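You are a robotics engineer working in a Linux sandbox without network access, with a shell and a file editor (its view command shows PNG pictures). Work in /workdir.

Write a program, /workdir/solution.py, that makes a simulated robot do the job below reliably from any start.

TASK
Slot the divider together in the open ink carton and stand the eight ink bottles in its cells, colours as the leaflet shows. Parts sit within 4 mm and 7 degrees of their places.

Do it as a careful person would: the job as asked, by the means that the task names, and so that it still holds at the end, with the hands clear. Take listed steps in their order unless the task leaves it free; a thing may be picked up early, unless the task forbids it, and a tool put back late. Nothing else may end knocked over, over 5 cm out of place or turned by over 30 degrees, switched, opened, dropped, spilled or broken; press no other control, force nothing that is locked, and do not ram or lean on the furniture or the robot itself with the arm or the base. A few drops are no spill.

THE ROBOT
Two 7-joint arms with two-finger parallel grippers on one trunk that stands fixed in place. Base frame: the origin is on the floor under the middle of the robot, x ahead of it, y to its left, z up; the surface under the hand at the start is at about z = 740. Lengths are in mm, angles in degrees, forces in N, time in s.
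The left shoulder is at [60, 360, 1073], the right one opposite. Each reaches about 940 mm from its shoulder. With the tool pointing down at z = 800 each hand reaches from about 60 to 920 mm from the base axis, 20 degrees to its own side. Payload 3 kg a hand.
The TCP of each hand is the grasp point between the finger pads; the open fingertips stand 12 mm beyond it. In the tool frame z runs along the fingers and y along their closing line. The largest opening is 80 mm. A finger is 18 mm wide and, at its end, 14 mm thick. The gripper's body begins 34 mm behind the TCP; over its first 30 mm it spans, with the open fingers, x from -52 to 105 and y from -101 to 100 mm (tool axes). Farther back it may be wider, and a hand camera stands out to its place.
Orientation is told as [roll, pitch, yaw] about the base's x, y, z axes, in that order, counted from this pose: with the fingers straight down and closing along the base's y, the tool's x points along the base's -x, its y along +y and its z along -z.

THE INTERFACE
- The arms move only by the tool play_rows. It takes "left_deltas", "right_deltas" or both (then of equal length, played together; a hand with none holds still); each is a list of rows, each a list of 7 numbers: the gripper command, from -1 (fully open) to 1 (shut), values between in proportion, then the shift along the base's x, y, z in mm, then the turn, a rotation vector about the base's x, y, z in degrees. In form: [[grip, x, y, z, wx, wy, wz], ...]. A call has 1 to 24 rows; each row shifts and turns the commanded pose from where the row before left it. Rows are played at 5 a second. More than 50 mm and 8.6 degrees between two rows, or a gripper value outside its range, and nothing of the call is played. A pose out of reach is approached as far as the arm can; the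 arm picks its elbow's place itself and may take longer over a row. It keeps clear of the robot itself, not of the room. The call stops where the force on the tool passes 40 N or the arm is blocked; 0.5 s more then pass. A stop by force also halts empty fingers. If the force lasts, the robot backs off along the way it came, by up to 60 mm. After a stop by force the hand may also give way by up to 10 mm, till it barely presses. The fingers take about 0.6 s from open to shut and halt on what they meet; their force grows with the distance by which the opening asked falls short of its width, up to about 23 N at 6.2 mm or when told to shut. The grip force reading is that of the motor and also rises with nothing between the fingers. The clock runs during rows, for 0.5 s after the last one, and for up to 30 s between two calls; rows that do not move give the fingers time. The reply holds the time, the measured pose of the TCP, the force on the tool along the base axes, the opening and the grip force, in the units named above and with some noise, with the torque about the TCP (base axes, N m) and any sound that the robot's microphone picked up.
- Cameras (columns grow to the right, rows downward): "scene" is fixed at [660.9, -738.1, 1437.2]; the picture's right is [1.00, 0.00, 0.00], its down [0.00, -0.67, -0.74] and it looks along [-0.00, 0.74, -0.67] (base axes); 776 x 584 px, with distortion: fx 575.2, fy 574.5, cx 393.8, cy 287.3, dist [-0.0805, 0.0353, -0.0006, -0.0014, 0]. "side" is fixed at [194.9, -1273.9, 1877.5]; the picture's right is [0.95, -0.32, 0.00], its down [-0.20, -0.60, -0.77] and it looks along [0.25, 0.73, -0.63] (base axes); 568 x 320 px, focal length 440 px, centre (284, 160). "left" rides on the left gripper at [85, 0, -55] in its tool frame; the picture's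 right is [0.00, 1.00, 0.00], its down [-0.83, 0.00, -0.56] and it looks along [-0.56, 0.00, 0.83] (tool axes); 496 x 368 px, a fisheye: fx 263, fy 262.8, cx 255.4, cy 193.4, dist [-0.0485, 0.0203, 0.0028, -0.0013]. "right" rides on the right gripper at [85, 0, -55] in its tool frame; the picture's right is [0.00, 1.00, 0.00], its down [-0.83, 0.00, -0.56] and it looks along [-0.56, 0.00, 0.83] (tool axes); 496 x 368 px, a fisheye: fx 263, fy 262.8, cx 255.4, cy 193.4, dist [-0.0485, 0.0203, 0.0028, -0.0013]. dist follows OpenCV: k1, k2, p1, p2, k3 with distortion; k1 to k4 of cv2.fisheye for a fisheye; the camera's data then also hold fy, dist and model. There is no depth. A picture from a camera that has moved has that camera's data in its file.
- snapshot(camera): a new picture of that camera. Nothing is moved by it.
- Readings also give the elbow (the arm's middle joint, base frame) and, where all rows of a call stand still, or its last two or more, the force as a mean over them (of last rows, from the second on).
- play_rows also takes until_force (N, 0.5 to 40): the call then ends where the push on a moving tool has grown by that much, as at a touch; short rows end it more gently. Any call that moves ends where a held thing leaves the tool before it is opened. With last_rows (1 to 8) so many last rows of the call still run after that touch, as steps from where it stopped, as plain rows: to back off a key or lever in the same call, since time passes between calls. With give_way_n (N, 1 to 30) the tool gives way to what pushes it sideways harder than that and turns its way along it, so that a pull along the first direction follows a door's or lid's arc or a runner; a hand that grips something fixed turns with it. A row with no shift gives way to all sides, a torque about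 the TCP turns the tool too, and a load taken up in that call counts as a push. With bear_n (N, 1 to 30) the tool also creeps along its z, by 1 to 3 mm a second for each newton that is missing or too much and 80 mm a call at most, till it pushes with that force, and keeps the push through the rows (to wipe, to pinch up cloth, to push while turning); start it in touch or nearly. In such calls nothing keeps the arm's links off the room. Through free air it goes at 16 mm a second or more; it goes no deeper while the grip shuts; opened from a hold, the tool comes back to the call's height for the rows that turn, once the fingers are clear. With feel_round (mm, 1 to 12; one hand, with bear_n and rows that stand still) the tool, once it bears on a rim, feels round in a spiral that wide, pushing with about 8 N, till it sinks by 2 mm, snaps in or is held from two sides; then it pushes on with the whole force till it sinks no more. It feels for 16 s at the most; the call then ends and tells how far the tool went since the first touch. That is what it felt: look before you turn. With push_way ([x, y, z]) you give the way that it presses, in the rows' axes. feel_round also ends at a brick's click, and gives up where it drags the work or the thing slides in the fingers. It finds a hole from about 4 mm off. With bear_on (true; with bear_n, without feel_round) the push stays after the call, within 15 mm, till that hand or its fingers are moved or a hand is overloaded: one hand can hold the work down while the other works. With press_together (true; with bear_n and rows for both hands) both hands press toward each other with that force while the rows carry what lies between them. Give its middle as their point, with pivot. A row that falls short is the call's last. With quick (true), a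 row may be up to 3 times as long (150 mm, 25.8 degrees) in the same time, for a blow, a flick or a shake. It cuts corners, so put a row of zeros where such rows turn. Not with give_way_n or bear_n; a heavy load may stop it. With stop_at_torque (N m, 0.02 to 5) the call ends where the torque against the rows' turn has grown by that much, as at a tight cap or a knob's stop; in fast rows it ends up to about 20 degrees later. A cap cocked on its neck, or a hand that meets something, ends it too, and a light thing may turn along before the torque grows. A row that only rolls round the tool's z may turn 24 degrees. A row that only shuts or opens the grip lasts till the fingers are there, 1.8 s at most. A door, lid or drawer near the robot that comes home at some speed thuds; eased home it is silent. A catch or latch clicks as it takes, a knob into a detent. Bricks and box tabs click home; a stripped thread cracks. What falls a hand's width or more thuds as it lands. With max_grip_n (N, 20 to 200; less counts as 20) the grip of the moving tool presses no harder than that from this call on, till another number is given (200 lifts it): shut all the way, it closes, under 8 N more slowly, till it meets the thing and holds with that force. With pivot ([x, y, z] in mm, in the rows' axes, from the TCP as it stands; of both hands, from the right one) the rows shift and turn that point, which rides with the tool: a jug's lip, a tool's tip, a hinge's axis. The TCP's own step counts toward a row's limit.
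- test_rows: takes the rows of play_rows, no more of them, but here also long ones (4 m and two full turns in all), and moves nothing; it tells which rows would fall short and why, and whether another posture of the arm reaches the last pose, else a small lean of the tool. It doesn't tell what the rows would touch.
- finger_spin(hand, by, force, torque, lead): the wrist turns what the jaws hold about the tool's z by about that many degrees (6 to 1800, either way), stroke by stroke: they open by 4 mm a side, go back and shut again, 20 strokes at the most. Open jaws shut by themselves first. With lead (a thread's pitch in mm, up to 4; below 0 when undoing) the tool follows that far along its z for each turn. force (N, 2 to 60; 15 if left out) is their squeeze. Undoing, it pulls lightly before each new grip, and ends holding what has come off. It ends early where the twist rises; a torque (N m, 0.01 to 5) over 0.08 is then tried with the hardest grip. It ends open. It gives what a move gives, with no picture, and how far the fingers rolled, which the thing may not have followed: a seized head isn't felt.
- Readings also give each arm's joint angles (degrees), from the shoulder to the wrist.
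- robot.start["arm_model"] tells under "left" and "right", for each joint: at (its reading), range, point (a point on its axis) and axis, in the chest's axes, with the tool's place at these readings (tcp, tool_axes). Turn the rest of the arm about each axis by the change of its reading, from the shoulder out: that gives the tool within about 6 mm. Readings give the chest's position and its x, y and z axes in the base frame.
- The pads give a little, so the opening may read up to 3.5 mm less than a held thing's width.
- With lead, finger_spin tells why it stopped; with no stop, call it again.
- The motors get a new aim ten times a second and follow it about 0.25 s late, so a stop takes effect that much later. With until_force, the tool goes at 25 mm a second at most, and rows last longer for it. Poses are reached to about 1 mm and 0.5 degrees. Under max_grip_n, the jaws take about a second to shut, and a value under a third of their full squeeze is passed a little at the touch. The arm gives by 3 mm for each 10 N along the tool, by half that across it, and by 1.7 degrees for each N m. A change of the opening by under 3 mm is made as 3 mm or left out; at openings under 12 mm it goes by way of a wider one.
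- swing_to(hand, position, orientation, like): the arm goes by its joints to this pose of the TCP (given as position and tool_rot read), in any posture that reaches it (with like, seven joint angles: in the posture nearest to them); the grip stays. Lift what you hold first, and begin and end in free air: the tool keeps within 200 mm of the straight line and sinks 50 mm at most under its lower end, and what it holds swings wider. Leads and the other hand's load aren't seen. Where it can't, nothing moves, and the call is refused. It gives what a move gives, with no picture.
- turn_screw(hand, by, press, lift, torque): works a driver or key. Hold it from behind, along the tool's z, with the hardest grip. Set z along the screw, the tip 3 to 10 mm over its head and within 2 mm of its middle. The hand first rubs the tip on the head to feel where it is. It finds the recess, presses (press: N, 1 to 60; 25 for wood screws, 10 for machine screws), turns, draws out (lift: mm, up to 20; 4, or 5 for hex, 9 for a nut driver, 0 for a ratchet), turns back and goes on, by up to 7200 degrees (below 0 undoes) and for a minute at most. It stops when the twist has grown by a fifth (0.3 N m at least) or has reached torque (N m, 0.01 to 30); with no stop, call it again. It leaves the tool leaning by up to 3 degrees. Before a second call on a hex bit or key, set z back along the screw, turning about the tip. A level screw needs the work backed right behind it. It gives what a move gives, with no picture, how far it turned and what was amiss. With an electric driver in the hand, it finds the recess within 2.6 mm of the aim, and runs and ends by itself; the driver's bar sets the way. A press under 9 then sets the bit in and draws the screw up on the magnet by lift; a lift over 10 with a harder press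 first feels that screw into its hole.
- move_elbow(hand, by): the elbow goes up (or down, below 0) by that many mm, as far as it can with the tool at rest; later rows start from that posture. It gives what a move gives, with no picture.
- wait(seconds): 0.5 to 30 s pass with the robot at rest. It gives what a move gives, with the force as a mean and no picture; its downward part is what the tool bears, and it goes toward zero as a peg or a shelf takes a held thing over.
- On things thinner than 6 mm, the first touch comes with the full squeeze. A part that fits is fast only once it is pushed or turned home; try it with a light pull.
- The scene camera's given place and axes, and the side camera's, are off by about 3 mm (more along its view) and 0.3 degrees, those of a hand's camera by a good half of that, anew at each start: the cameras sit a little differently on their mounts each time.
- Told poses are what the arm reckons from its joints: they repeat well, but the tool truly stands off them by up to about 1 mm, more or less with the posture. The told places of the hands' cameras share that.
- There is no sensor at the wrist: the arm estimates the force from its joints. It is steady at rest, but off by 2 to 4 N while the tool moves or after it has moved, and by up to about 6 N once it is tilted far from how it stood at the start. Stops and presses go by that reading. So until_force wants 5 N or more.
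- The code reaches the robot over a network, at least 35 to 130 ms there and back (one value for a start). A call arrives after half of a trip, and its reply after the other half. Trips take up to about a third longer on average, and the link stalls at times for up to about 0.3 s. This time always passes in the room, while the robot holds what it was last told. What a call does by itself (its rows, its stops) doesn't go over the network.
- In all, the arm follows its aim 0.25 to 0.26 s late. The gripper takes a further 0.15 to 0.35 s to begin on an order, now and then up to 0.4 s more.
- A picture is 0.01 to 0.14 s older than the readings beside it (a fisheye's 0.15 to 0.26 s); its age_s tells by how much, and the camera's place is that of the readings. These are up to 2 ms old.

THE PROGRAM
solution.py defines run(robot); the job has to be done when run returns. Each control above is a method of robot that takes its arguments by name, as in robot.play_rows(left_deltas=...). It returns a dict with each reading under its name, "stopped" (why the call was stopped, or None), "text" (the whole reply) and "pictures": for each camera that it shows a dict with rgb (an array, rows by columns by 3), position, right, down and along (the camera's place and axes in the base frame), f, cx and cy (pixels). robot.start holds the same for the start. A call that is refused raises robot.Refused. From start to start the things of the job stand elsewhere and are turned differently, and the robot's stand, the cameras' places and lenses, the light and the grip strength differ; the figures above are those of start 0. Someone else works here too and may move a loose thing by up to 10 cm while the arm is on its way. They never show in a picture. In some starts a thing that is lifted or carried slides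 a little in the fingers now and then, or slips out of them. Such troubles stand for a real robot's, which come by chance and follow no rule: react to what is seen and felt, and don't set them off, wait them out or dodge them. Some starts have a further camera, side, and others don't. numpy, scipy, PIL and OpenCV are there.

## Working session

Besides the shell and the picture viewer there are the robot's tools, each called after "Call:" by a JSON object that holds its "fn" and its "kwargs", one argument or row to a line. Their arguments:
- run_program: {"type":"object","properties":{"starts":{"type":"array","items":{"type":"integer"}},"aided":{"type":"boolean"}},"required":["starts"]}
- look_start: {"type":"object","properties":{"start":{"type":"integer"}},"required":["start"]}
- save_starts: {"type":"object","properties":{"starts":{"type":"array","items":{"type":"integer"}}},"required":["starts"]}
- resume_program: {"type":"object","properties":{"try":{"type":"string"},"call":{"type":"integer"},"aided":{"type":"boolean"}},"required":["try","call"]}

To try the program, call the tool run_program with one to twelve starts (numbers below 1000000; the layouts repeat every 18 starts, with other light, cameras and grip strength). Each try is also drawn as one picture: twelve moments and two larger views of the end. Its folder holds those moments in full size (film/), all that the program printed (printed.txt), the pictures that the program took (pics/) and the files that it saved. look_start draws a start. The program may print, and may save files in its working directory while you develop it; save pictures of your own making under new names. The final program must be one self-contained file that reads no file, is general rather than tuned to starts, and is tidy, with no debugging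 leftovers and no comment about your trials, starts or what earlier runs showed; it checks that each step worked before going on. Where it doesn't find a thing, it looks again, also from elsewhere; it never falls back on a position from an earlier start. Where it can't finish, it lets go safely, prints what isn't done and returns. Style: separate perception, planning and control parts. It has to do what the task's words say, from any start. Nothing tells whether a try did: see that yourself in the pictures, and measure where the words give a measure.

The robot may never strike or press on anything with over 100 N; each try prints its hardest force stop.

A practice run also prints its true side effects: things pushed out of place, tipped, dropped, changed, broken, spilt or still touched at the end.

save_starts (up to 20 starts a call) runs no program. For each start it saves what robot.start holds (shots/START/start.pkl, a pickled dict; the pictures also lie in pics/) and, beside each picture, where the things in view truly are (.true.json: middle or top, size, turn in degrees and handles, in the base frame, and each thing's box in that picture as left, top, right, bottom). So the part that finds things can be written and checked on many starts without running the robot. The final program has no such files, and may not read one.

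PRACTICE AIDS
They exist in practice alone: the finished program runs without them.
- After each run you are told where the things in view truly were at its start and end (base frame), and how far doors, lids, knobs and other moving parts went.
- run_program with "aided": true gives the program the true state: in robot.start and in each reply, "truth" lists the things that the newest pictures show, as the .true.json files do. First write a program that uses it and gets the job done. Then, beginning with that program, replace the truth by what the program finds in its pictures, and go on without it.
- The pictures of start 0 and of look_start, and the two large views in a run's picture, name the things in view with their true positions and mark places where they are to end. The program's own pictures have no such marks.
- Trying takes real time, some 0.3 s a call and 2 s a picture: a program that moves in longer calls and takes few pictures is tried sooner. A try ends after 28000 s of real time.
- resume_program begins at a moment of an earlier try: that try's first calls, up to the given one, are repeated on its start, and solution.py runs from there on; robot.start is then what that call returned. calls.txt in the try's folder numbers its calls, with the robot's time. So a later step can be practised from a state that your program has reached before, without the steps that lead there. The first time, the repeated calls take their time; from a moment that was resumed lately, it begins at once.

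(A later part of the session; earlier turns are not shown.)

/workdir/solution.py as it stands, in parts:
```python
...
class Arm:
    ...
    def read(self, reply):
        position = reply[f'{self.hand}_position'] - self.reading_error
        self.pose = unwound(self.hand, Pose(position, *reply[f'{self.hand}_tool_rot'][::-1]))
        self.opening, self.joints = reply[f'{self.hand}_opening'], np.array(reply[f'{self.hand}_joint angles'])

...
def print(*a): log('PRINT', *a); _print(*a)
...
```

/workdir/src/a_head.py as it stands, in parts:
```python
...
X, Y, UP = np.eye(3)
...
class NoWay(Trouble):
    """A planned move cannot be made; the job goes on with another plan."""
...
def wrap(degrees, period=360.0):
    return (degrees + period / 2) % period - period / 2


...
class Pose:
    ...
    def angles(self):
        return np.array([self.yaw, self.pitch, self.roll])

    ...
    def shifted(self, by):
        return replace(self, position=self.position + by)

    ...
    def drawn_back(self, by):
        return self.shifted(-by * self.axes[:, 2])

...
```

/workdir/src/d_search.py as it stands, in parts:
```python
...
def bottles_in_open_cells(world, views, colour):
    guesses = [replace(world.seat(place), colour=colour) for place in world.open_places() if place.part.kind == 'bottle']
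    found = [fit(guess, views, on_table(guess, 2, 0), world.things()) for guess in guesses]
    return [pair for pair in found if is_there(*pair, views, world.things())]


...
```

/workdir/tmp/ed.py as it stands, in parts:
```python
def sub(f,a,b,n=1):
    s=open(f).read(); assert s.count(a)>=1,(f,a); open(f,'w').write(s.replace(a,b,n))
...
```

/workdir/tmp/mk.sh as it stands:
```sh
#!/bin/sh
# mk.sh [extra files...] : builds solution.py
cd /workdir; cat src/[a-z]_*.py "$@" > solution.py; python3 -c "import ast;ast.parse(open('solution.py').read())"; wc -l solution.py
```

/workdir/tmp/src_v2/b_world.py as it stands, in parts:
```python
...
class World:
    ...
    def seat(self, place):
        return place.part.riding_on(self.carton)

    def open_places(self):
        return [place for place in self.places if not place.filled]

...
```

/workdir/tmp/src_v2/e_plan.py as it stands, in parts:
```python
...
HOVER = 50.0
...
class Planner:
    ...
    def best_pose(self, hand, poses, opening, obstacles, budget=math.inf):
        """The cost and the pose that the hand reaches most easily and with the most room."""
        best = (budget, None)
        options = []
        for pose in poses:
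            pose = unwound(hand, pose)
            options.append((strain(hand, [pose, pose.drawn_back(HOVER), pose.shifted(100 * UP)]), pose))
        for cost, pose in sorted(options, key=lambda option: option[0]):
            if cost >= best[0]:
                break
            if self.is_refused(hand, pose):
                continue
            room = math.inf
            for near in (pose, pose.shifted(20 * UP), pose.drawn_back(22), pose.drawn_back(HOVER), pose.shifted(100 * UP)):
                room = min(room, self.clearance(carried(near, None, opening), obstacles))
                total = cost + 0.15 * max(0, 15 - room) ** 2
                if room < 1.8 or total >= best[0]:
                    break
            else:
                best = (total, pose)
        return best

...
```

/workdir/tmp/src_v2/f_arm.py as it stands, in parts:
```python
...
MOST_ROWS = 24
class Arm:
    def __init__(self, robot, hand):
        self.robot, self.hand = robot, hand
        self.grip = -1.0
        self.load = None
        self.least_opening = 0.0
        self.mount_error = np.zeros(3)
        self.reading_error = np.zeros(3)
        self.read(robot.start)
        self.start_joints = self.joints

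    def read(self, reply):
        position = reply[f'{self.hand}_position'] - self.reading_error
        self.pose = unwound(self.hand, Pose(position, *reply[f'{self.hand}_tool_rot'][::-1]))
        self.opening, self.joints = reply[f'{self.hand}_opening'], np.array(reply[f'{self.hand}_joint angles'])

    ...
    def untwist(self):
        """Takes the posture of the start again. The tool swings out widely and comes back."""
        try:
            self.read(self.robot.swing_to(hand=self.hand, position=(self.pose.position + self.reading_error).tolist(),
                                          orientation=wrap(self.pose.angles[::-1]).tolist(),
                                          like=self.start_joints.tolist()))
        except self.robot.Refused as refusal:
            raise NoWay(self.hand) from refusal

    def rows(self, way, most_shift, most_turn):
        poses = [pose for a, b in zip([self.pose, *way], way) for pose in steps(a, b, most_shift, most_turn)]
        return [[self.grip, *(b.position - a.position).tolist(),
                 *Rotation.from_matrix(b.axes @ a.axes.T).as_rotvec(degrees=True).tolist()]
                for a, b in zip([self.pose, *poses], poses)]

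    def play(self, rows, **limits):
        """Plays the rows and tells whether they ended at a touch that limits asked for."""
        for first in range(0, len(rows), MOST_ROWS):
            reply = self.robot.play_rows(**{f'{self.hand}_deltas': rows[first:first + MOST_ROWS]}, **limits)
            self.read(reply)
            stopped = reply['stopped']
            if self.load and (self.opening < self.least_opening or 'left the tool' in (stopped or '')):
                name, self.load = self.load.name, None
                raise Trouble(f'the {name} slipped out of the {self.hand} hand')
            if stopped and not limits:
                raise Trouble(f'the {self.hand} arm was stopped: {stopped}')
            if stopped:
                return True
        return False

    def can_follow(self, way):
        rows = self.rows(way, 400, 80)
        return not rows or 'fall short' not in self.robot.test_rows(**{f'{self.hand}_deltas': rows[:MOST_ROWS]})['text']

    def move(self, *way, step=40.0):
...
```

```bash
cd /workdir; cat src/g_job.py
```

```text
# ============================================================================================
# The job
# ============================================================================================

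MOST_MOVES, MOST_TROUBLES_IN_A_ROW = 60, 8
SETTLING_TIME = 2.0
NUDGES = ((0, 0), (0, 0), (0, 1.5), (0, -1.5), (1.5, 0), (-1.5, 0))
ASTRIDE, MOST_PROUD = 27.0, 4.5


def stations(hand, second_look):
    """Poses high over the table from which the hand's camera surveys its side."""
    side = SIDE[hand]
    poses = ([(600, 60, 0, 20), (380, 200, 0, 25), (520, 560, 20, 10)] if second_look else
             [(480, 230, 0, 10), (520, 200, 0, -22), (620, 420, -60, 10)])
    return [Pose(np.array([x, y * side, 1080.0]), yaw * side, pitch) for x, y, yaw, pitch in poses]


def rest_pose(hand):
    return Pose(np.array([400.0, 560.0 * SIDE[hand], 1040.0]), 20.0 * SIDE[hand])


class Job:
    def __init__(self, robot):
        self.robot = robot
        self.world = World()
        self.planner = Planner(self.world)
        self.arms = {hand: Arm(robot, hand) for hand in SIDE}
        self.arm = self.arms['right']
        self.surveyed = False

    def run(self):
        world, troubles = self.world, 0
        for _ in range(MOST_MOVES):
            try:
                if not self.surveyed:
                    self.survey()
                    self.surveyed = True
                to_do = len(world.open_places())
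                if not to_do:
                    self.inspect_carton()
                    if world.open_places():
                        raise NotSeen('all bottles in their cells')
                    break
                self.advance()
                if len(world.open_places()) < to_do:
                    troubles = 0
            except Trouble as trouble:
                print(trouble)
                troubles += 1
                if troubles >= MOST_TROUBLES_IN_A_ROW:
                    break
                if not isinstance(trouble, NoWay):
                    self.surveyed = False
                    self.robot.wait(seconds=SETTLING_TIME)
        self.finish()

    # ---- getting about

    def use(self, hand):
        """Makes this hand the working one; the other one waits out of the way."""
        self.arm = other = self.arms[OTHER[hand]]
        if not same_pose(other.pose, rest_pose(other.hand)):
            self.travel(rest_pose(other.hand))
        self.arm = self.arms[hand]
        return self.arm

    def go(self, goal, then=()):
        """Goes to goal if there is a clear way after which the arm can go on through then."""
        arm = self.arm
        opening = max(arm.opening, 40 * (1 - arm.grip))
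        for way in itertools.islice(self.planner.routes(arm.hand, arm.pose, goal, arm.load, opening), 4):
            if arm.can_follow([*way, *then]):
                if way[0].position[2] > arm.pose.position[2] + 5:
                    arm.move(way[0], step=20)
                arm.move(*way[1:])
                return True
        return False

    def travel(self, goal, then=()):
        arm = self.arm
        if self.go(goal, then):
            return
        if arm.is_twisted and self.go(rest_pose(arm.hand)):
            arm.untwist()
            if self.go(goal, then):
                return
        raise NoWay(arm.hand)

    # ---- looking

    def look_round(self, second_look):
        views = []
        for arm in sorted(self.arms.values(), key=lambda arm: arm is not self.arm):
            self.use(arm.hand)
            if not arm.load:
                arm.grip = -1.0
            own = []
            for pose in stations(arm.hand, second_look):
                self.travel(pose)
                view = arm.look()
                if arm.load:
                    view.free = view.free_of([arm.load.riding_on(view.tool)])
                own.append(view)
            if not arm.load and not arm.mount_error.any():
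                arm.calibrate(own)
            views += own
        return views

    def look_closely(self, spot, yaws):
        """A close view of a spot by a free hand at one of these yaws, or None if it cannot be had."""
        for hand, pose in self.planner.viewpoints(spot, yaws, self.arm.hand):
            if not self.arms[hand].load:
                try:
                    self.use(hand).grip = -1.0
                    self.travel(pose)
                    return self.arm.look()
                except NoWay:
                    continue
        return None

    def look_all_round(self, spot):
        views = [self.look_closely(spot, yaws) for yaws in ((-60, -30, -90), (60, 30, 90))]
        views.append(self.look_closely(spot, (180, 150, -150)) or self.look_closely(spot, (0,)))
        return list(filter(None, views))

    def held(self):
        return [arm.load for arm in self.arms.values() if arm.load]

    def missing(self, *kinds):
        return [(kind, colour) for kind, colour in self.world.missing(self.held()) if kind in kinds]

    def survey(self):
        """Finds all things anew. What is not found at once is sought closely and from elsewhere."""
        world = self.world
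        search = Search(self.look_round(second_look=False))
        try:
            find_fixtures(world, search)
        except NotSeen:
            search = Search(search.views + self.look_round(second_look=True))
            find_fixtures(world, search)
        world.loose = []
        self.seek_bottles(search)
        views = search.views
        if self.missing('long', 'short'):
            close_views = self.look_all_round(world.rack.position) or views
            self.track('rack', close_views)
            world.add_found(strips_in_rack(world, close_views), self.held())
            views = views + close_views
        if world.missing(self.held()):
            views = views + self.inspect_carton()
        if world.missing(self.held()):
            second_views = self.look_round(second_look=True)
            self.seek_bottles(Search(search.views + second_views))
            self.seek_fallen(views + second_views)

    def seek_bottles(self, search):
        for _, colour in self.missing('bottle'):
            self.world.add_found(bottles_on_table(search, colour), self.held())

    def seek_fallen(self, views):
        world = self.world
        for _, colour in self.missing('bottle'):
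            world.add_found(bottles_in_open_cells(world, views, colour), self.held())
        for holder in (world.carton, world.rack):
            close_views = self.look_all_round(holder.position) if self.missing('bottle') else []
            for _, colour in self.missing('bottle') if len(close_views) > 1 else ():
                world.add_found(caught_bottles(colour, holder, close_views, world.things()), self.held())
        for spot in card_spots(views, world.things())[:4]:
            close_views = self.look_all_round(spot) if self.missing('long', 'short') else []
            for kind, _ in self.missing('long', 'short') if len(close_views) > 1 else ():
                world.add_found(fallen_strips(kind, spot, close_views, views, world.things()), self.held())

    def track(self, kind, views, also=()):
        """Updates the carton or the rack, and what stands in it, from close views."""
        world = self.world
        old = getattr(world, kind)
        held = [self.arm.load.riding_on(self.arm.pose)] if self.arm.load else []
        new = tracked(old, views, [*world.things(but=old), *held, *also])
        if kind == 'rack':
            world.loose = [part.following(old, new) if world.in_rack(part) else part for part in world.loose]
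        setattr(world, kind, new)

    def follow(self, thing, view):
        """Finds a loose part again in a close view. A strip in the rack is found by way of the rack.

        One view places a fallen strip less well than the survey did, so it only has to be there.
        """
        world = self.world
        index = world.loose.index(thing)
        if world.in_rack(thing):
            self.track('rack', [view])
        else:
            seen = tracked(thing, [view], world.things(but=thing))
            world.loose[index] = seen if thing.kind == 'bottle' else thing
        return world.loose[index]

    def inspect_carton(self):
        """Looks into the carton from two sides and notes which places are filled. Bottles hide the strips."""
        world, views = self.world, []
        for side in (45, -45):
            before = world.carton
            view = self.look_closely(before.position, [before.yaw + side, before.yaw + side + 180])
            if not view:
                raise NotSeen('the carton from close by')
            self.track('carton', [view])
            for earlier in views:
                earlier.eye = earlier.eye + world.carton.position - before.position
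            views.append(view)
        for place in world.places:
            if place.part.kind == 'bottle' or not world.has_seated('bottle'):
                place.filled = is_seated(world, place, views)
        return views

    # ---- handling

    def advance(self):
        """Makes the next move."""
        for arm in self.arms.values():
            if arm.load:
                return self.free_hand(arm.hand)
        transfer, place = self.planner.next_transfer(self.arm.hand)
        if self.take(transfer):
            self.fill(place) if place else self.put_aside(transfer.target)

    def free_hand(self, hand, may_pass=True):
        arm = self.use(hand)
        for target in self.planner.asides(arm.load.riding_on(arm.pose)):
            if (target or may_pass) and self.planner.set_down(hand, arm.load, target)[1]:
                return self.put_aside(target)
        raise Trouble(f'no spot found for the {arm.load.name}')

    def come_to(self, pose, then):
        """Travels to pose. Where the arm cannot go on as planned, the planner learns of it."""
        try:
            self.travel(pose, then)
        except NoWay:
            self.planner.refused.append((self.arm.hand, then[0]))
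            raise

    def take(self, transfer):
        """Grasps a thing. Gives False where the arm cannot make this transfer after all."""
        world, thing, grasp = self.world, transfer.thing, transfer.grasp
        arm = self.use(transfer.hand)
        load = centred(thing.seen_from(grasp))
        arm.grip = 1 - openings(load)[0] / 40
        try:
            self.come_to(grasp.drawn_back(HOVER),
                         [grasp, raised(grasp, load), raised(transfer.set_down, load), transfer.set_down])
        except NoWay:
            return False
        seen = self.follow(thing, arm.look())
        turned = 0 if thing.kind == 'bottle' and thing.upright else wrap(seen.yaw - thing.yaw)
        grasp = replace(grasp, position=seen.to_base(thing.to_own(grasp.position)), yaw=grasp.yaw + turned)
        self.close_on(seen, grasp, feeling=thing.kind != 'bottle' and not world.in_rack(seen))
        world.loose.remove(seen)
        return True

    def close_on(self, thing, grasp, feeling=False):
        """Goes in to the grasp pose, or with feeling on till the fingertips touch, and grasps."""
        arm, hover = self.arm, grasp.drawn_back(HOVER)
        arm.settle(hover)
        try:
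            if arm.feel(grasp.drawn_back(4 if feeling else 0), 10, 5):
                raise Trouble(f'the fingers met something on their way to the {thing.name}')
            arm.settle(grasp.drawn_back(4 if feeling else 0))
            if feeling and arm.feel(grasp.drawn_back(-FEEL_ON), 6, 1):
                arm.move(arm.pose.drawn_back(0.8))
            arm.grasp(thing)
        except Trouble:
            self.planner.refused.append((arm.hand, grasp))
            arm.move(hover, step=15)
            raise

    def hand_over(self):
        """Passes a strip on to the other hand, which takes it by its top edge."""
        giver = self.arm
        _, give, take = self.planner.hand_over(giver.hand, giver.load)
        if not give:
            raise NoWay(giver.hand)
        self.come_to(give, [give])
        giver.look()
        giver.settle(give)
        strip = giver.load.riding_on(giver.pose)
        self.arm = taker = self.arms[OTHER[giver.hand]]
        taker.grip = 1 - openings(strip.seen_from(take))[0] / 40
        self.come_to(take.drawn_back(2 * HOVER), [take])
        taker.look()
        try:
            self.close_on(strip, take)
        except Trouble:
            taker.move(take.drawn_back(2 * HOVER))
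            raise
        giver.release()
        giver.move(give.drawn_back(2 * HOVER), step=15)

    def carry_over(self, target):
        """Carries the load over target and gives the planned set-down pose."""
        arm = self.arm
        pose = self.planner.set_down(arm.hand, arm.load, target)[1]
        if not pose:
            raise NoWay(arm.hand)
        self.come_to(raised(pose, arm.load), [pose])
        return pose

    def look_past_load(self):
        """Takes a picture, and notes from it how far a held bottle has slid in the fingers."""
        arm = self.arm
        view = arm.look()
        if arm.load.kind == 'bottle':
            arm.load = track_held(arm.load, view)
        return view

    def aim(self, planned, target):
        """The set-down pose nearest to the planned one, for the load as it is held now."""
        poses = self.planner.set_down_poses(self.arm.load, target)
        if not poses:
            raise Trouble(f'the {self.arm.load.name} has turned in the fingers')
        pose = min(poses, key=lambda pose: abs(wrap(pose.yaw - planned.yaw)))
        return replace(pose, yaw=planned.yaw + wrap(pose.yaw - planned.yaw))

    def lower(self, pose, to_touch):
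        """Lowers the load to pose and tells whether it got there."""
        arm = self.arm
        touched = arm.feel(pose.shifted(5 * UP) if to_touch else pose, 9, 4)
        if to_touch and not touched:
            arm.feel(pose.shifted(-4 * UP), 6, 1.5)
        return arm.pose.position[2] < pose.position[2] + 8

    def straddle(self, above):
        """Slides a short strip to its slot astride the long one, which cannot tip over like that."""
        arm, aside = self.arm, 8 * unit(above.yaw + 90)
        astride = above.shifted(-ASTRIDE * UP)
        arm.settle(above.shifted(aside))
        return not (arm.feel(astride.shifted(aside), 9, 4) or arm.feel(astride, 9, 2))

    def let_go(self):
        arm = self.arm
        arm.release()
        arm.move(raised(arm.pose), step=15)

    def insert(self, part, kind):
        """Puts the load into the carton or the rack, in whose axes part is given."""
        world, arm = self.world, self.arm

        def target():
            return part.riding_on(getattr(world, kind))

        def over_rim(pose):
            return pose.shifted((getattr(world, kind).bounds[1][2] + 8 - arm.load.riding_on(pose).position[2]) * UP)

        pose = self.carry_over(target())
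        self.track(kind, [self.look_past_load()])
        for along, across in NUDGES:
            above = over_rim(self.aim(pose, target()))
            arm.move(above.at_height(max(arm.pose.position[2], above.position[2])), above, step=20)
            self.track(kind, [self.look_past_load()])
            pose = self.aim(pose, target()).shifted(along * unit(pose.yaw) + across * unit(pose.yaw + 90))
            crossing = self.planner.crosses(target())
            if crossing and not world.has_seated('short'):
                entered = self.straddle(over_rim(pose))
            else:
                arm.settle(over_rim(pose))
                entered = True
            if entered and self.lower(pose, to_touch=not crossing):
                return self.let_go()
            arm.move(arm.pose.at_height(above.position[2]), step=10)
        raise Trouble(f'the {part.name} does not go into the {kind}')

    def press_home(self, strip):
        """Pushes on a strip with the shut fingers and feels whether it is down in its place."""
        arm = self.arm
        above, home = arm.pose, arm.pose.at_height(strip.bounds[1][2] + tip_depth(arm.pose))
        arm.set_opening(0)
        arm.feel(home.shifted(12 * UP), 9, 5)
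        for force in (6, 15):
            arm.feel(home.shifted(-5 * UP), force, 1.5)
            proud = arm.pose.position[2] - home.position[2]
            if proud < MOST_PROUD:
                break
        arm.move(above, step=15)
        if proud >= MOST_PROUD:
            raise Trouble(f'the {strip.name} stands {proud:.0f} mm proud')

    def fill(self, place):
        world = self.world
        self.insert(place.part, 'carton')
        if place.part.kind == 'short':
            self.press_home(world.seat(place))
        if place.part.kind == 'bottle':
            view = self.arm.look()
            self.track('carton', [view], also=[world.seat(place)])
            place.filled = is_seated(world, place, [view])
        else:
            self.inspect_carton()
        if not place.filled:
            raise NotSeen(f'the {place.part.name} in its place')

    def put_aside(self, target):
        """Passes the load on, or puts it into the rack or on the table, where a new survey will find it."""
        world, arm = self.world, self.arm
        if target is None:
            return self.hand_over()
        if world.in_rack(target):
            self.insert(target.seen_from(world.rack), 'rack')
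        else:
            pose = self.carry_over(target)
            self.look_past_load()
            pose = self.aim(pose, target)
            arm.move(raised(pose, arm.load), pose.shifted(25 * UP), step=20)
            if not self.lower(pose, to_touch=True):
                raise Trouble(f'the {arm.load.name} met something on its way down')
            self.let_go()
        self.surveyed = False

    def finish(self):
        """Puts down what the hands hold, takes them clear and tells what is left to do."""
        for hand, arm in self.arms.items():
            try:
                if arm.load:
                    self.free_hand(hand, may_pass=False)
            except Trouble as trouble:
                print(trouble)
        try:
            for arm in self.arms.values():
                if arm.load:
                    self.arm = arm
                    arm.feel(arm.pose.at_height(TABLE), 6, 3)
                    self.let_go()
            for hand in SIDE:
                self.use(hand)
        except Trouble as trouble:
            print(trouble)
        left = [place.part.name for place in self.world.open_places()]
        print('not done: the leaflet could not be read' if not self.world.places else
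              f'not done: {", ".join(left)}' if left else 'done')


def run(robot):
    Job(robot).run()
```

```bash
cd /workdir; cat tmp/dbg.py; cat tmp/x4.py; tmp/mk.sh tmp/dbg.py tmp/x4.py
```

```text
# ---------------- debug harness (development only)
import json, time, traceback
_L = open('log.txt', 'w'); _META = []; _TRUTH = [None]; _T0 = time.time(); _NOW = [0]
def log(*a): _L.write(f'{_NOW[0]:6.1f} ' + ' '.join(str(np.round(x, 1).tolist()) if isinstance(x, np.ndarray) else f'{x:.2f}' if isinstance(x, float) else str(x) for x in a) + '\n'); _L.flush()
_print = print
def print(*a): log('PRINT', *a); _print(*a)
def fp(p): return f'{np.round(p.position).astype(int).tolist()} y{p.yaw:.0f} p{getattr(p,"pitch",0):.0f} r{getattr(p,"roll",0):.0f}' if p else None
def _wrap(cls, name, after=None, before=None):
    f = cls[name] if isinstance(cls, dict) else getattr(cls, name)
    def g(*a, **k):
        if before: before(*a, **k)
        r = f(*a, **k)
        if after: after(r, *a, **k)
        return r
    cls.__setitem__(name, g) if isinstance(cls, dict) else setattr(cls, name, g)
def _true(thing):
    if not _TRUTH[0]: return ''
    c = [t for t in _TRUTH[0] if thing.kind in t['name'] and (thing.kind != 'bottle' or thing.colour in t['name'])]
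    if not c: return 'truth: none'
    t = min(c, key=lambda t: length(thing.middle - t['centre'])); return f'err {np.round(thing.middle - t["centre"], 1).tolist()} tilt {t["tilt"]}'
_SUP = [0]
_FIT = [None]
_wrap(globals(), 'fit', lambda r, *a, **k: (_SUP.__setitem__(0, float(r[1])), _FIT.__setitem__(0, r[0])))
_wrap(globals(), 'is_seated', lambda r, w, p, v: (bool(r) != p.filled) and log('  seated', p.part.name, bool(r), _SUP[0], (_FIT[0].middle - w.seat(p).middle) @ w.carton.axes, _true(_FIT[0]) if r else ''))
_GR = [0, None, False]; _CAP = dict(time=800, troubles=4)
_INJ = dict(plan={}, n=0, left=None)
def _grasped(r, s, t):
    _GR[:2] = _NOW[0], s.pose.position; log('  grasped', s.opening)
    _INJ['left'] = _INJ['plan'](_INJ['n'], t) if callable(_INJ['plan']) else _INJ['plan'].get(_INJ['n']); _INJ['n'] += 1; _INJ['open'] = 1 - (s.opening + 9) / 40
_wrap(Arm, 'release', before=lambda s: _INJ.__setitem__('left', None))
_wrap(Arm, 'grasp', _grasped)
_wrap(Job, 'survey', before=lambda s: _GR.__setitem__(2, True))
MOST_TROUBLES_IN_A_ROW = 4
def _dump(truth):
    log('  TRUTH', '; '.join(f"{t['name'][:5]} {[round(c) for c in t['centre']]} y{t['yaw']:.0f} t{t['tilt']:.0f}" for t in truth if t['tilt'] > 4 and 'leaflet' not in t['name'] or 'divider' in t['name'] and _CAP.get('strips', 1) or 'bottle' in t['name'] and t['centre'][2] > 790))
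_tracked = tracked
def tracked(t, *a, **k):
    try: r = _tracked(t, *a, **k)
    except NotSeen: log('  track', t.name, _SUP[0], 'FAIL', fp(t), _true(t)); raise
    log('  track', t.name, _SUP[0], r.position - t.position, wrap(r.yaw - t.yaw), _true(r)); return r
_wrap(globals(), 'track_held', lambda r, t, v: log('  held', t.name, _SUP[0], *((r.position - t.position, float(np.degrees(np.arcsin(np.cross(t.axes[:, 2], r.axes[:, 2])[1]))), _true(r.riding_on(v.tool))) if r is not t else ('FAIL',))))
_wrap(Job, 'take', before=lambda s, t: log('TAKE', t.thing.name, t.hand, f'cost {t.cost:.0f}', fp(t.grasp), '->', fp(t.set_down)), after=lambda r, s, t: r or log('  REFUSED'))
_wrap(Job, 'lower', lambda r, s, p, **k: log('  lower', r, s.arm.pose.position - p.position))
_wrap(Job, 'survey', lambda r, s: log('SURVEY missing', list(s.world.missing(s.held())), '; '.join(f'{t.name[:5]} {t.middle[0]:.0f},{t.middle[1]:.0f} y{t.yaw:.0f}' + ('' if t.kind in ('carton', 'rack', 'leaflet') or s.world.is_ready(t) and t.kind == 'bottle' else ' ' + _true(t) if s.world.is_ready(t) else f' FALLEN z{t.middle[2]:.0f} t{math.degrees(math.acos(min(1,t.axes[2,2]))):.0f} {_true(t)}') for t in (s.world.carton, s.world.rack, s.world.leaflet, *s.world.loose))))
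_wrap(Job, 'hand_over', lambda r, s: log('  handed over', s.arm.opening, _true(s.arm.load.riding_on(s.arm.pose))), before=lambda s: log('HAND OVER'))
_wrap(Job, 'put_aside', before=lambda s, t: log('  aside', t and fp(t), t and t.upright))
_wrap(Arm, 'feel', lambda r, s, g, f, st: r and f != 9 and log('  touch', f, s.pose.position - g.position))
_wrap(Arm, 'can_follow', lambda r, s, w: r or log('  cannot follow', _NOW[1][:110], fp(w[-1])))
_wrap(Arm, 'untwist', lambda r, s: log('  untwisted', s.hand))
_wrap(Arm, 'calibrate', lambda r, s, v: log('mount', s.hand, s.mount_error))
_NOW.append('')
class _Robot:
    def __init__(s, r): s.r = r; s.start = r.start; s.Refused = r.Refused; s.last = r.start
    def __getattr__(s, n):
        def g(**k):
            key = next((x for x in k if x.endswith('_deltas')), None); drop = False
            if n == 'play_rows' and _INJ.get('near') and s.last[key[:-7] + '_opening'] < 40:
                at = np.array(s.last[key[:-7] + '_position']) + np.cumsum(np.array(k[key])[:, 1:4], 0)
                hit = np.flatnonzero(length((at - _INJ['near'][0])[:, :2]) < _INJ['near'][1])
                if len(hit): _INJ['left'] = max(0, int(hit[0]) - _INJ['near'][2]); _INJ['near'] = None
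            if n == 'play_rows' and _INJ['left'] is not None:
                rows = k[key]
                if _INJ['left'] < len(rows):
                    i = _INJ['left']; rows = (rows + [[0.] * 7] * 4)[:min(24, i + 4)]
                    k[key] = rows[:i] + [[max(-1, _INJ['open']), *x[1:]] for x in rows[i:]]; _INJ['left'] = None; drop = True
                else: _INJ['left'] -= len(rows)
            r = getattr(s.r, n)(**k)
            if drop: r = dict(s.r.play_rows(**{key: [[1.] + [0.] * 6]})); r['stopped'] = 'INJECTED: the held thing left the tool'
            _NOW[0] = r.get('time', _NOW[0])
            if 'left_opening' in r: s.last = r
            if n == 'test_rows': _NOW[1] = r['text'][:400]
            if n == 'snapshot':
                _TRUTH[0] = r.get('truth'); st = [f.name for f in traceback.extract_stack()]
                _META.append(dict(tag=st[-3], cam=k['camera'], truth=r.get('truth'), opening=s.last.get(k['camera'] + '_opening'))); json.dump(_META, open('meta.json', 'w')); log('  pic', len(_META) - 1, st[-3])
            if r.get('stopped') and 'changed by as much' not in r['stopped']:
                h = 'left' if 'left_deltas' in k else 'right'
                log('  STOP', r['stopped'], 'since grasp', float(_NOW[0] - _GR[0]), np.array(r[h + '_position']) - (_GR[1] if _GR[1] is not None else 0))
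            if n == 'snapshot' and _GR[2] and _NOW[0] > 30 and r.get('truth'): _GR[2] = False; _dump(r['truth'])
            if _NOW[0] > _CAP['time']: raise SystemExit
            return r
        return g
def _setup(robot): pass
def run(robot):
    _setup(robot)
    try: Job(_Robot(robot)).run()
    except SystemExit: print('harness time cap')
    finally: log('END real', time.time() - _T0, 'cpu', time.process_time())

def _setup(robot):
    global MOST_TROUBLES
    MOST_TROUBLES = 5; _CAP['time'] = 900
    rng = np.random.default_rng(int(abs(robot.start['left_position'][0] * 100 + robot.start['right_position'][1] * 7)))
    _INJ['plan'] = {int(rng.choice([0, 1, 1, 2])): int(rng.integers(7, 15))}; log('plan', _INJ['plan'])
    def stop(r, s, p):
        if all(q.filled for q in s.world.places[:4]): log('STRIPS DONE'); raise SystemExit
    _wrap(Job, 'fill', stop)
2072 solution.py
```

Call:
{"fn": "run_program", "kwargs": {
  "starts": [48,47],
  "aided": true
}}

```text
start 48: the program ran to its end; ended at 537 s after 390 calls; force stops 0; side effects: none; picture: runs/035_start48/film.png
truly, at the start (base frame, mm): open ink carton middle [772.0, 161.0, 767.0], turned 153.0 degrees; long divider strip middle [853.0, 410.0, 772.0], turned -73.0 degrees; short divider strip middle [709.0, 366.0, 772.0], turned -73.0 degrees; short divider strip middle [757.0, 380.0, 772.0], turned -73.0 degrees; short divider strip middle [805.0, 395.0, 772.0], turned -73.0 degrees; black stencil ink bottle middle [820.0, -334.0, 783.0], turned -54.0 degrees; black stencil ink bottle middle [777.0, -49.0, 783.0], turned 170.0 degrees; blue stencil ink bottle middle [687.0, -99.0, 783.0], turned -142.0 degrees; blue stencil ink bottle middle [526.0, -189.0,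 783.0], turned 80.0 degrees; red stencil ink bottle middle [660.0, 13.0, 783.0], turned -106.0 degrees; red stencil ink bottle middle [626.0, -267.0, 783.0], turned 150.0 degrees; green stencil ink bottle middle [774.0, -114.0, 783.0], turned -70.0 degrees; green stencil ink bottle middle [549.0, -90.0, 783.0], turned -87.0 degrees; strip rack middle [781.0, 388.0, 751.0], turned -73.0 degrees
truly, at the end (base frame, mm): open ink carton middle [773.0, 161.0, 767.0], turned 153.0 degrees; long divider strip middle [773.0, 162.0, 768.0], turned -27.0 degrees; short divider strip middle [773.0, 161.0, 768.0], turned 62.0 degrees; short divider strip middle [808.0, 143.0, 768.0], turned -117.0 degrees; short divider strip middle [737.0, 180.0, 768.0], turned 63.0 degrees; black stencil ink bottle middle [820.0, -334.0, 783.0], turned -54.0 degrees; black stencil ink bottle middle [777.0, -49.0, 783.0], turned 170.0 degrees; blue stencil ink bottle middle [687.0, -99.0, 783.0], turned -142.0 degrees; blue stencil ink bottle middle [526.0, -189.0, 783.0], turned 80.0 degrees; red stencil ink bottle middle [660.0, 13.0, 783.0], turned -106.0 degrees; red stencil ink bottle middle [626.0, -267.0, 783.0], turned 150.0 degrees; green stencil ink bottle middle [774.0, -114.0, 783.0], turned -70.0 degrees; green stencil ink bottle middle [549.0, -90.0, 783.0], turned -87.0 degrees; strip rack middle [779.0, 387.0, 751.0], turned -73.0 degrees; ink pack leaflet middle [1052.0, 149.0, 873.0], turned -89.0 degrees
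the short strip slipped out of the left hand
no clear way found for the left arm
harness time cap

start 47: the program ran to its end; ended at 520 s after 387 calls; force stops 0; side effects: none; picture: runs/035_start47/film.png
truly, at the start (base frame, mm): open ink carton middle [696.0, 29.0, 767.0], turned 92.0 degrees; long divider strip middle [822.0, 247.0, 772.0], turned -83.0 degrees; short divider strip middle [673.0, 228.0, 772.0], turned -83.0 degrees; short divider strip middle [723.0, 234.0, 772.0], turned -83.0 degrees; short divider strip middle [773.0, 240.0, 772.0], turned -83.0 degrees; black stencil ink bottle middle [800.0, -246.0, 783.0], turned 38.0 degrees; black stencil ink bottle middle [807.0, -61.0, 783.0], turned 53.0 degrees; blue stencil ink bottle middle [675.0, -329.0, 783.0], turned -160.0 degrees; blue stencil ink bottle middle [846.0, 0.0, 783.0], turned 110.0 degrees; red stencil ink bottle middle [796.0, -162.0, 783.0], turned -74.0 degrees; red stencil ink bottle middle [765.0, -386.0, 783.0], turned -148.0 degrees; green stencil ink bottle middle [883.0, -437.0, 783.0], turned -79.0 degrees; green stencil ink bottle middle [621.0, -446.0, 783.0], turned 20.0 degrees; strip rack middle [748.0, 237.0, 751.0], turned -83.0 degrees
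truly, at the end (base frame, mm): open ink carton middle [700.0, 21.0, 767.0], turned 92.0 degrees; long divider strip middle [700.0, 22.0, 768.0], turned -88.0 degrees; short divider strip middle [700.0, 21.0, 768.0], turned 2.0 degrees; short divider strip middle [701.0, -19.0, 768.0], turned 1.0 degrees; short divider strip middle [698.0, 61.0, 768.0], turned 2.0 degrees; black stencil ink bottle middle [800.0, -246.0, 783.0], turned 38.0 degrees; black stencil ink bottle middle [807.0, -61.0, 783.0], turned 53.0 degrees; blue stencil ink bottle middle [675.0, -329.0, 783.0], turned -160.0 degrees; blue stencil ink bottle middle [846.0, 0.0, 783.0], turned 110.0 degrees; red stencil ink bottle middle [796.0, -162.0, 783.0], turned -74.0 degrees; red stencil ink bottle middle [765.0, -386.0, 783.0], turned -148.0 degrees; green stencil ink bottle middle [883.0, -437.0, 783.0], turned -79.0 degrees; green stencil ink bottle middle [621.0, -446.0, 783.0], turned 20.0 degrees; strip rack middle [744.0, 237.0, 751.0], turned -83.0 degrees; ink pack leaflet middle [1058.0, -28.0, 873.0], turned -92.0 degrees
the short strip slipped out of the left hand
harness time cap
```

```bash
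cd /workdir; cat tmp/lg.sh; tmp/lg.sh 035_start48 2>&1 | cut -c1-220 | grep -v "pic \|track" | head -70
```

```text
#!/bin/sh
# lg.sh rundir [from-pattern] : condensed log
grep -vE "  pic |mount |  track (carton|rack) 0\.[3-9][0-9] \[|  held " runs/$1/log.txt | sed -E 's/(carto|rack|leafl) [-0-9,]+ y[-0-9]+; //g; s/(red b|green|blue |black) [-0-9,]+ y[-0-9]+(; |$)//g; s/divider //' | awk -v p="${2:-.}" '$0~p{f=1} f' | cut -c1-${3:-230}
   0.0 plan {2: 10}
  36.0   TRUTH long  [853, 410, 772] y-73 t0; short [709, 366, 772] y-73 t0; short [757, 380, 772] y-73 t0; short [805, 395, 772] y-73 t0
  36.0 SURVEY missing [] short 806,396 y107 err [0.9, 1.1, -1.0] tilt 0; long  854,411 y107 err [0.7, 0.6, -1.0] tilt 0; short 710,367 y107 err [1.1, 1.2, -1.0] tilt 0; short 758,382 y107 err [1.0, 1.7, -1.0] tilt 0
  36.0 TAKE long strip left cost 14 [854, 411, 792] y-73 p0 r0 -> [772, 163, 788] y-27 p0 r0
  45.4   grasped 2.50
  57.7   touch 6 [-0.0, -0.6, 4.4]
  57.7   lower True [-0.0, -0.6, 0.4]
  70.2   seated long strip True 0.65 [-0.0, -0.5, 0.0] err [0.6, 1.1, -1.9] tilt 0
  70.2 TAKE short strip left cost 3 [710, 368, 792] y-73 p0 r0 -> [773, 163, 804] y63 p0 r0
  79.6   grasped 2.20
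  93.9   lower True [0.2, 0.2, 0.3]
 104.4   touch 6 [0.8, -0.2, 7.8]
 118.7   seated short strip True 0.72 [-0.3, 0.0, 0.0] err [0.8, 1.2, -1.4] tilt 0
 118.7 TAKE short strip left cost 3 [757, 381, 792] y-73 p0 r0 -> [737, 181, 804] y63 p0 r0
 127.1   grasped 2.20
 132.1   STOP INJECTED: the held thing left the tool since grasp 5.00 [-8.1, -74.7, 97.4]
 132.1 PRINT the short strip slipped out of the left hand
 137.3   TRUTH long  [772, 162, 768] y-27 t0; short [772, 162, 768] y62 t0; short [732, 341, 761] y-73 t62; short [803, 394, 772] y-73 t0
 216.6 SURVEY missing [] short 804,396 y107 err [0.9, 1.5, -1.0] tilt 0; short 733,342 y107 FALLEN z759 t62 err [1.1, 1.2, -1.8] tilt 62
 216.6 TAKE short strip left cost 86 [731, 342, 777] y-163 p30 r-0 -> [837, 406, 781] y17 p-32 r0
 230.9   grasped 75.30
 230.9   aside [852, 410, 747] y107 p0 r0 True
 230.9 PRINT no clear way found for the left arm
 230.9   aside [448, 8, 739] y-45 p0 r0 True
 242.0   touch 6 [0.4, 0.1, 4.8]
 242.0   lower True [0.4, 0.1, 0.8]
 251.9   TRUTH long  [772, 162, 768] y-27 t0; short [772, 162, 768] y62 t0; short [429, -11, 741] y-45 t90; short [803, 394, 772] y-73 t0
 327.1 SURVEY missing [] short 804,396 y107 err [1.0, 1.7, -1.0] tilt 0; short 429,-10 y-46 FALLEN z741 t91 err [-0.2, 0.9, -0.1] tilt 90
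 327.1 TAKE short strip right cost 43 [409, 10, 753] y134 p0 r-1 -> [505, -18, 960] y-21 p19 r41
 350.3   touch 6 [-0.2, -0.4, 7.0]
 352.9   grasped 46.80
 352.9   aside None None
 352.9 HAND OVER
 372.8   grasped 2.50
 376.1   handed over 2.50 err [-0.0, 1.9, -0.4] tilt 51
 379.6   aside [852, 410, 747] y107 p0 r0 True
 388.3   lower False [0.4, 0.2, 15.3]
 397.8   touch 6 [0.1, 0.5, 5.6]
 397.8   lower True [0.1, 0.5, 1.6]
 404.9   TRUTH long  [772, 162, 768] y-27 t0; short [772, 162, 768] y62 t0; short [852, 407, 772] y107 t0; short [804, 394, 772] y-73 t0
 441.3 SURVEY missing [] short 804,396 y106 err [-0.1, 1.6, -1.0] tilt 0; short 853,408 y106 err [0.5, 0.6, -1.0] tilt 0
 441.3 TAKE short strip left cost 3 [804, 396, 792] y-74 p0 r0 -> [736, 181, 804] y63 p0 r0
 457.2   grasped 2.20
 468.5   lower True [0.2, -0.6, 0.5]
 478.5   touch 6 [0.2, -0.2, 7.8]
 492.1   seated short strip True 0.65 [0.4, -0.0, 0.0] err [0.9, 1.1, -1.3] tilt 0
 492.1 TAKE short strip left cost 16 [853, 408, 792] y-73 p0 r0 -> [810, 145, 804] y63 p0 r0
 500.1   grasped 2.20
 512.4   lower True [-0.3, -0.1, 0.3]
 522.7   touch 6 [0.5, -0.3, 7.1]
 537.1   seated short strip True 0.71 [-0.4, 0.0, 0.0] err [0.9, 1.5, -2.1] tilt 0
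 537.1 STRIPS DONE
 537.1 PRINT harness time cap
 537.1 END real 481.39 cpu 42.44
```

```bash
cd /workdir; grep -v "  pic " runs/035_start47/log.txt | cut -c1-170 | grep -n "track carton\|TAKE\|lower\|touch\|PRINT\|aside" | head -70
```

```text
7:  36.7 TAKE long strip left cost 5 [824, 247, 792] y-83 p0 r0 -> [698, 29, 788] y-88 p0 r0
10:  55.6   track carton 0.82 [-0.2, -0.6, 0.3] -0.27 err [2.0, -0.3, -3.7] tilt 0
11:  57.3   track carton 0.80 [0.3, 0.7, -0.1] 0.07 err [2.3, 0.4, -3.8] tilt 0
12:  63.7   lower True [-0.3, 0.2, -0.5]
13:  70.2   track carton 0.76 [0.0, -0.7, 0.4] -0.07 err [2.3, 0.8, -3.4] tilt 0
14:  73.8   track carton 0.78 [0.5, 0.8, -0.0] 0.00 err [2.8, 1.6, -3.4] tilt 0
16:  73.8 TAKE short strip left cost 2 [675, 230, 792] y-83 p0 r0 -> [699, 30, 805] y2 p0 r0
19:  89.5   track carton 0.85 [0.8, -0.4, -0.6] 0.08 err [3.6, 1.2, -4.0] tilt 0
20:  91.2   track carton 0.79 [-0.6, 0.3, 0.1] 0.07 err [3.0, 1.5, -3.9] tilt 0
21:  97.2   lower True [-0.1, -0.1, 0.5]
22: 107.8   touch 6 [0.1, 0.3, 8.1]
23: 113.1   track carton 0.79 [-0.6, -2.9, 0.3] -0.10 err [2.4, 0.6, -3.6] tilt 0
24: 116.5   track carton 0.75 [0.5, 0.3, -0.6] -0.19 err [2.9, 0.9, -4.2] tilt 0
26: 116.5 TAKE short strip left cost 2 [724, 235, 792] y-83 p0 r0 -> [698, 67, 804] y2 p0 r0
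30: 131.0 PRINT the short strip slipped out of the left hand
33: 177.5   track carton 0.77 [0.5, -0.1, 0.7] -0.29 err [2.4, 0.2, -3.3] tilt 0
34: 181.0   track carton 0.76 [0.5, 0.6, -0.5] 0.09 err [2.9, 0.8, -3.8] tilt 0
36: 215.2 TAKE short strip left cost 73 [692, 175, 780] y-63 p0 r-0 -> [461, 23, 971] y-13 p-14 r-47
38: 235.8   touch 6 [0.8, -0.0, 2.2]
40: 238.5   aside None None
44: 267.5   aside [480, 8, 739] y-45 p0 r0 True
45: 276.2   touch 6 [0.5, -0.1, 5.6]
46: 276.2   lower True [0.5, -0.1, 1.6]
49: 322.7   track carton 0.78 [0.3, 0.1, 0.7] -0.17 err [2.5, 0.4, -3.3] tilt 0
50: 326.2   track carton 0.78 [0.3, 0.3, -0.4] 0.08 err [2.8, 0.8, -3.7] tilt 0
52: 356.8 TAKE short strip left cost 4 [481, 9, 794] y-46 p0 r-0 -> [822, 247, 799] y-83 p0 r0
55: 380.8   aside [822, 247, 747] y97 p0 r0 True
58: 390.7   lower False [0.1, -0.6, 16.3]
60: 396.3   touch 6 [0.4, 0.2, 7.2]
61: 396.3   lower True [0.4, 0.2, 3.2]
65: 441.9 TAKE short strip left cost 2 [773, 241, 792] y-83 p0 r0 -> [698, 66, 804] y2 p0 r0
68: 458.7   track carton 0.84 [0.0, 0.3, 0.3] -0.36 err [2.9, 0.3, -3.7] tilt 0
69: 460.4   track carton 0.79 [0.1, 0.5, 0.2] -0.03 err [3.1, 0.8, -3.5] tilt 0
70: 463.3   lower True [0.2, 0.0, 0.2]
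71: 473.2   touch 6 [0.0, 0.1, 7.7]
72: 477.8   track carton 0.78 [0.7, -0.5, -0.2] -0.25 err [1.7, 0.3, -3.7] tilt 0
73: 481.2   track carton 0.79 [0.1, 0.1, -0.3] -0.15 err [1.9, 0.4, -4.0] tilt 0
75: 481.2 TAKE short strip left cost 2 [822, 247, 792] y-83 p0 r0 -> [701, -14, 804] y1 p0 r0
78: 496.9   track carton 0.86 [0.4, 0.9, 0.1] 0.24 err [2.3, 1.2, -3.9] tilt 0
79: 498.6   track carton 0.81 [0.2, -0.4, -0.2] -0.12 err [2.5, 0.8, -4.0] tilt 0
80: 501.6   lower True [0.9, 0.2, 0.7]
81: 511.7   touch 6 [0.4, 0.3, 8.2]
82: 516.5   track carton 0.79 [1.3, -4.8, 0.7] 0.77 err [1.7, 1.1, -3.4] tilt 0
83: 520.0   track carton 0.80 [0.1, 0.0, -0.2] -0.13 err [1.8, 1.1, -3.6] tilt 0
86: 520.0 PRINT harness time cap
```

```bash
cd /workdir; cp -r src tmp/src_v3; tmp/mk.sh; awk 'length>120{print FILENAME": "FNR": "length}' src/*.py; python3 - <<'E'
import ast,re,collections
s=open('solution.py').read(); t=ast.parse(s)
names=collections.Counter(re.findall(r'[A-Za-z_][A-Za-z_0-9]*',s))
defs=set()
for n in ast.walk(t):
    if isinstance(n,(ast.FunctionDef,ast.ClassDef)): defs.add(n.name)
    if isinstance(n,ast.Name) and isinstance(n.ctx,ast.Store): defs.add(n.id)
    if isinstance(n,ast.Attribute) and isinstance(n.ctx,ast.Store): defs.add(n.attr)
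    if isinstance(n,(ast.Import,ast.ImportFrom)):
        for a in n.names: defs.add(a.asname or a.name)
print('once:',[d for d in defs if names[d]<2])
# unused locals / args
for f in ast.walk(t):
    if isinstance(f,ast.FunctionDef):
        loads={n.id for n in ast.walk(f) if isinstance(n,ast.Name) and isinstance(n.ctx,ast.Load)}
        stores={n.id for n in ast.walk(f) if isinstance(n,ast.Name) and isinstance(n.ctx,ast.Store)}|{a.arg for a in f.args.args}
        u=stores-loads-{'_','self','cls'}
        if u: print(f.name,u)
# attributes stored but never loaded
st={n.attr for n in ast.walk(t) if isinstance(n,ast.Attribute) and isinstance(n.ctx,ast.Store)}
ld={n.attr for n in ast.walk(t) if isinstance(n,ast.Attribute) and isinstance(n.ctx,ast.Load)}
print('attrs never read',st-ld)
meth={f.name for c in ast.walk(t) if isinstance(c,ast.ClassDef) for f in c.body if isinstance(f,ast.FunctionDef)}
print('methods never used',meth-ld)
E
grep -n -i "start \|trial\|debug\|truth\|earlier\|run " solution.py | head -30
```

```text
1974 solution.py
src/d_search.py: 269: 121
src/e_plan.py: 191: 123
once: []
candidates {'score'}
attrs never read set()
methods never used set()
142:    points = start + np.outer((np.arange(count) + 0.5) / count, end - start)
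627:                               for start in [0 * window, *likely_motions(matches, share * window)]),
1390:        """Ways from start to goal that go up, across and down and keep clear of all things."""
1418:    """Poses that lead from start to goal in even steps no larger than these."""
1452:        """Takes the posture of the start again. The tool swings out widely and comes back."""
1741:            for earlier in views:
1742:                earlier.eye = earlier.eye + world.carton.position - before.position
```

```bash
cd /workdir; cat tmp/ed.py; PYTHONPATH=tmp python3 - <<'E'
from ed import *
sub('src/d_search.py', """    guesses = [replace(world.seat(place), colour=colour) for place in world.open_places() if place.part.kind == 'bottle']
""", """    cells = [place for place in world.open_places() if place.part.kind == 'bottle']
    guesses = [replace(world.seat(place), colour=colour) for place in cells]
""")
sub('src/e_plan.py', """            for near in (pose, pose.shifted(20 * UP), pose.drawn_back(22), pose.drawn_back(HOVER), pose.shifted(100 * UP)):
""", """            for near in (pose, pose.shifted(20 * UP), pose.drawn_back(22),
                         pose.drawn_back(HOVER), pose.shifted(100 * UP)):
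""")
sub('src/f_arm.py', """        try:
            self.read(self.robot.swing_to(hand=self.hand, position=(self.pose.position + self.reading_error).tolist(),
                                          orientation=wrap(self.pose.angles[::-1]).tolist(),
                                          like=self.start_joints.tolist()))
        except self.robot.Refused as refusal:
            raise NoWay(self.hand) from refusal
""", """        self.read(self.call(self.robot.swing_to, hand=self.hand, like=self.start_joints.tolist(),
                            position=(self.pose.position + self.reading_error).tolist(),
                            orientation=wrap(self.pose.angles[::-1]).tolist()))
""")
sub('src/f_arm.py', """    def read(self, reply):
""", """    def call(self, control, **arguments):
        try:
            return control(**arguments)
        except self.robot.Refused as refusal:
            raise NoWay(self.hand) from refusal

    def read(self, reply):
""")
sub('src/f_arm.py', """            reply = self.robot.play_rows(**{f'{self.hand}_deltas': rows[first:first + MOST_ROWS]}, **limits)
""", """            reply = self.call(self.robot.play_rows, **{self.deltas: rows[first:first + MOST_ROWS]}, **limits)
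""")
sub('src/f_arm.py', """        return not rows or 'fall short' not in self.robot.test_rows(**{f'{self.hand}_deltas': rows[:MOST_ROWS]})['text']
""", """        return not rows or 'fall short' not in self.call(self.robot.test_rows, **{self.deltas: rows[:MOST_ROWS]})['text']
""")
sub('src/f_arm.py', """        self.robot, self.hand = robot, hand
""", """        self.robot, self.hand, self.deltas = robot, hand, f'{hand}_deltas'
""")
E
awk 'length>120{print FILENAME": "FNR": "length}' src/*.py; sed -n 1,60p src/f_arm.py
```

```text
def sub(f,a,b,n=1):
    s=open(f).read(); assert s.count(a)>=1,(f,a); open(f,'w').write(s.replace(a,b,n))
def cut(f,a,b,new):
    s=open(f).read(); i=s.index(a); j=s.index(b,i) if b else len(s); open(f,'w').write(s[:i]+new+s[j:])
src/f_arm.py: 65: 121


# ============================================================================================
# Control: one arm with its gripper and its camera
# ============================================================================================

MOST_ROWS = 24


class Arm:
    def __init__(self, robot, hand):
        self.robot, self.hand, self.deltas = robot, hand, f'{hand}_deltas'
        self.grip = -1.0
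        self.load = None
        self.least_opening = 0.0
        self.mount_error = np.zeros(3)
        self.reading_error = np.zeros(3)
        self.read(robot.start)
        self.start_joints = self.joints

    def call(self, control, **arguments):
        try:
            return control(**arguments)
        except self.robot.Refused as refusal:
            raise NoWay(self.hand) from refusal

    def read(self, reply):
        position = reply[f'{self.hand}_position'] - self.reading_error
        self.pose = unwound(self.hand, Pose(position, *reply[f'{self.hand}_tool_rot'][::-1]))
        self.opening, self.joints = reply[f'{self.hand}_opening'], np.array(reply[f'{self.hand}_joint angles'])

    @property
    def is_twisted(self):
        return np.abs(self.joints - self.start_joints)[[0, 2, 4]].max() > 70

    def untwist(self):
        """Takes the posture of the start again. The tool swings out widely and comes back."""
        self.read(self.call(self.robot.swing_to, hand=self.hand, like=self.start_joints.tolist(),
                            position=(self.pose.position + self.reading_error).tolist(),
                            orientation=wrap(self.pose.angles[::-1]).tolist()))

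    def rows(self, way, most_shift, most_turn):
        poses = [pose for a, b in zip([self.pose, *way], way) for pose in steps(a, b, most_shift, most_turn)]
        return [[self.grip, *(b.position - a.position).tolist(),
                 *Rotation.from_matrix(b.axes @ a.axes.T).as_rotvec(degrees=True).tolist()]
                for a, b in zip([self.pose, *poses], poses)]

    def play(self, rows, **limits):
        """Plays the rows and tells whether they ended at a touch that limits asked for."""
        for first in range(0, len(rows), MOST_ROWS):
            reply = self.call(self.robot.play_rows, **{self.deltas: rows[first:first + MOST_ROWS]}, **limits)
            self.read(reply)
            stopped = reply['stopped']
            if self.load and (self.opening < self.least_opening or 'left the tool' in (stopped or '')):
                name, self.load = self.load.name, None
                raise Trouble(f'the {name} slipped out of the {self.hand} hand')
            if stopped and not limits:
                raise Trouble(f'the {self.hand} arm was stopped: {stopped}')
            if stopped:
                return True
```

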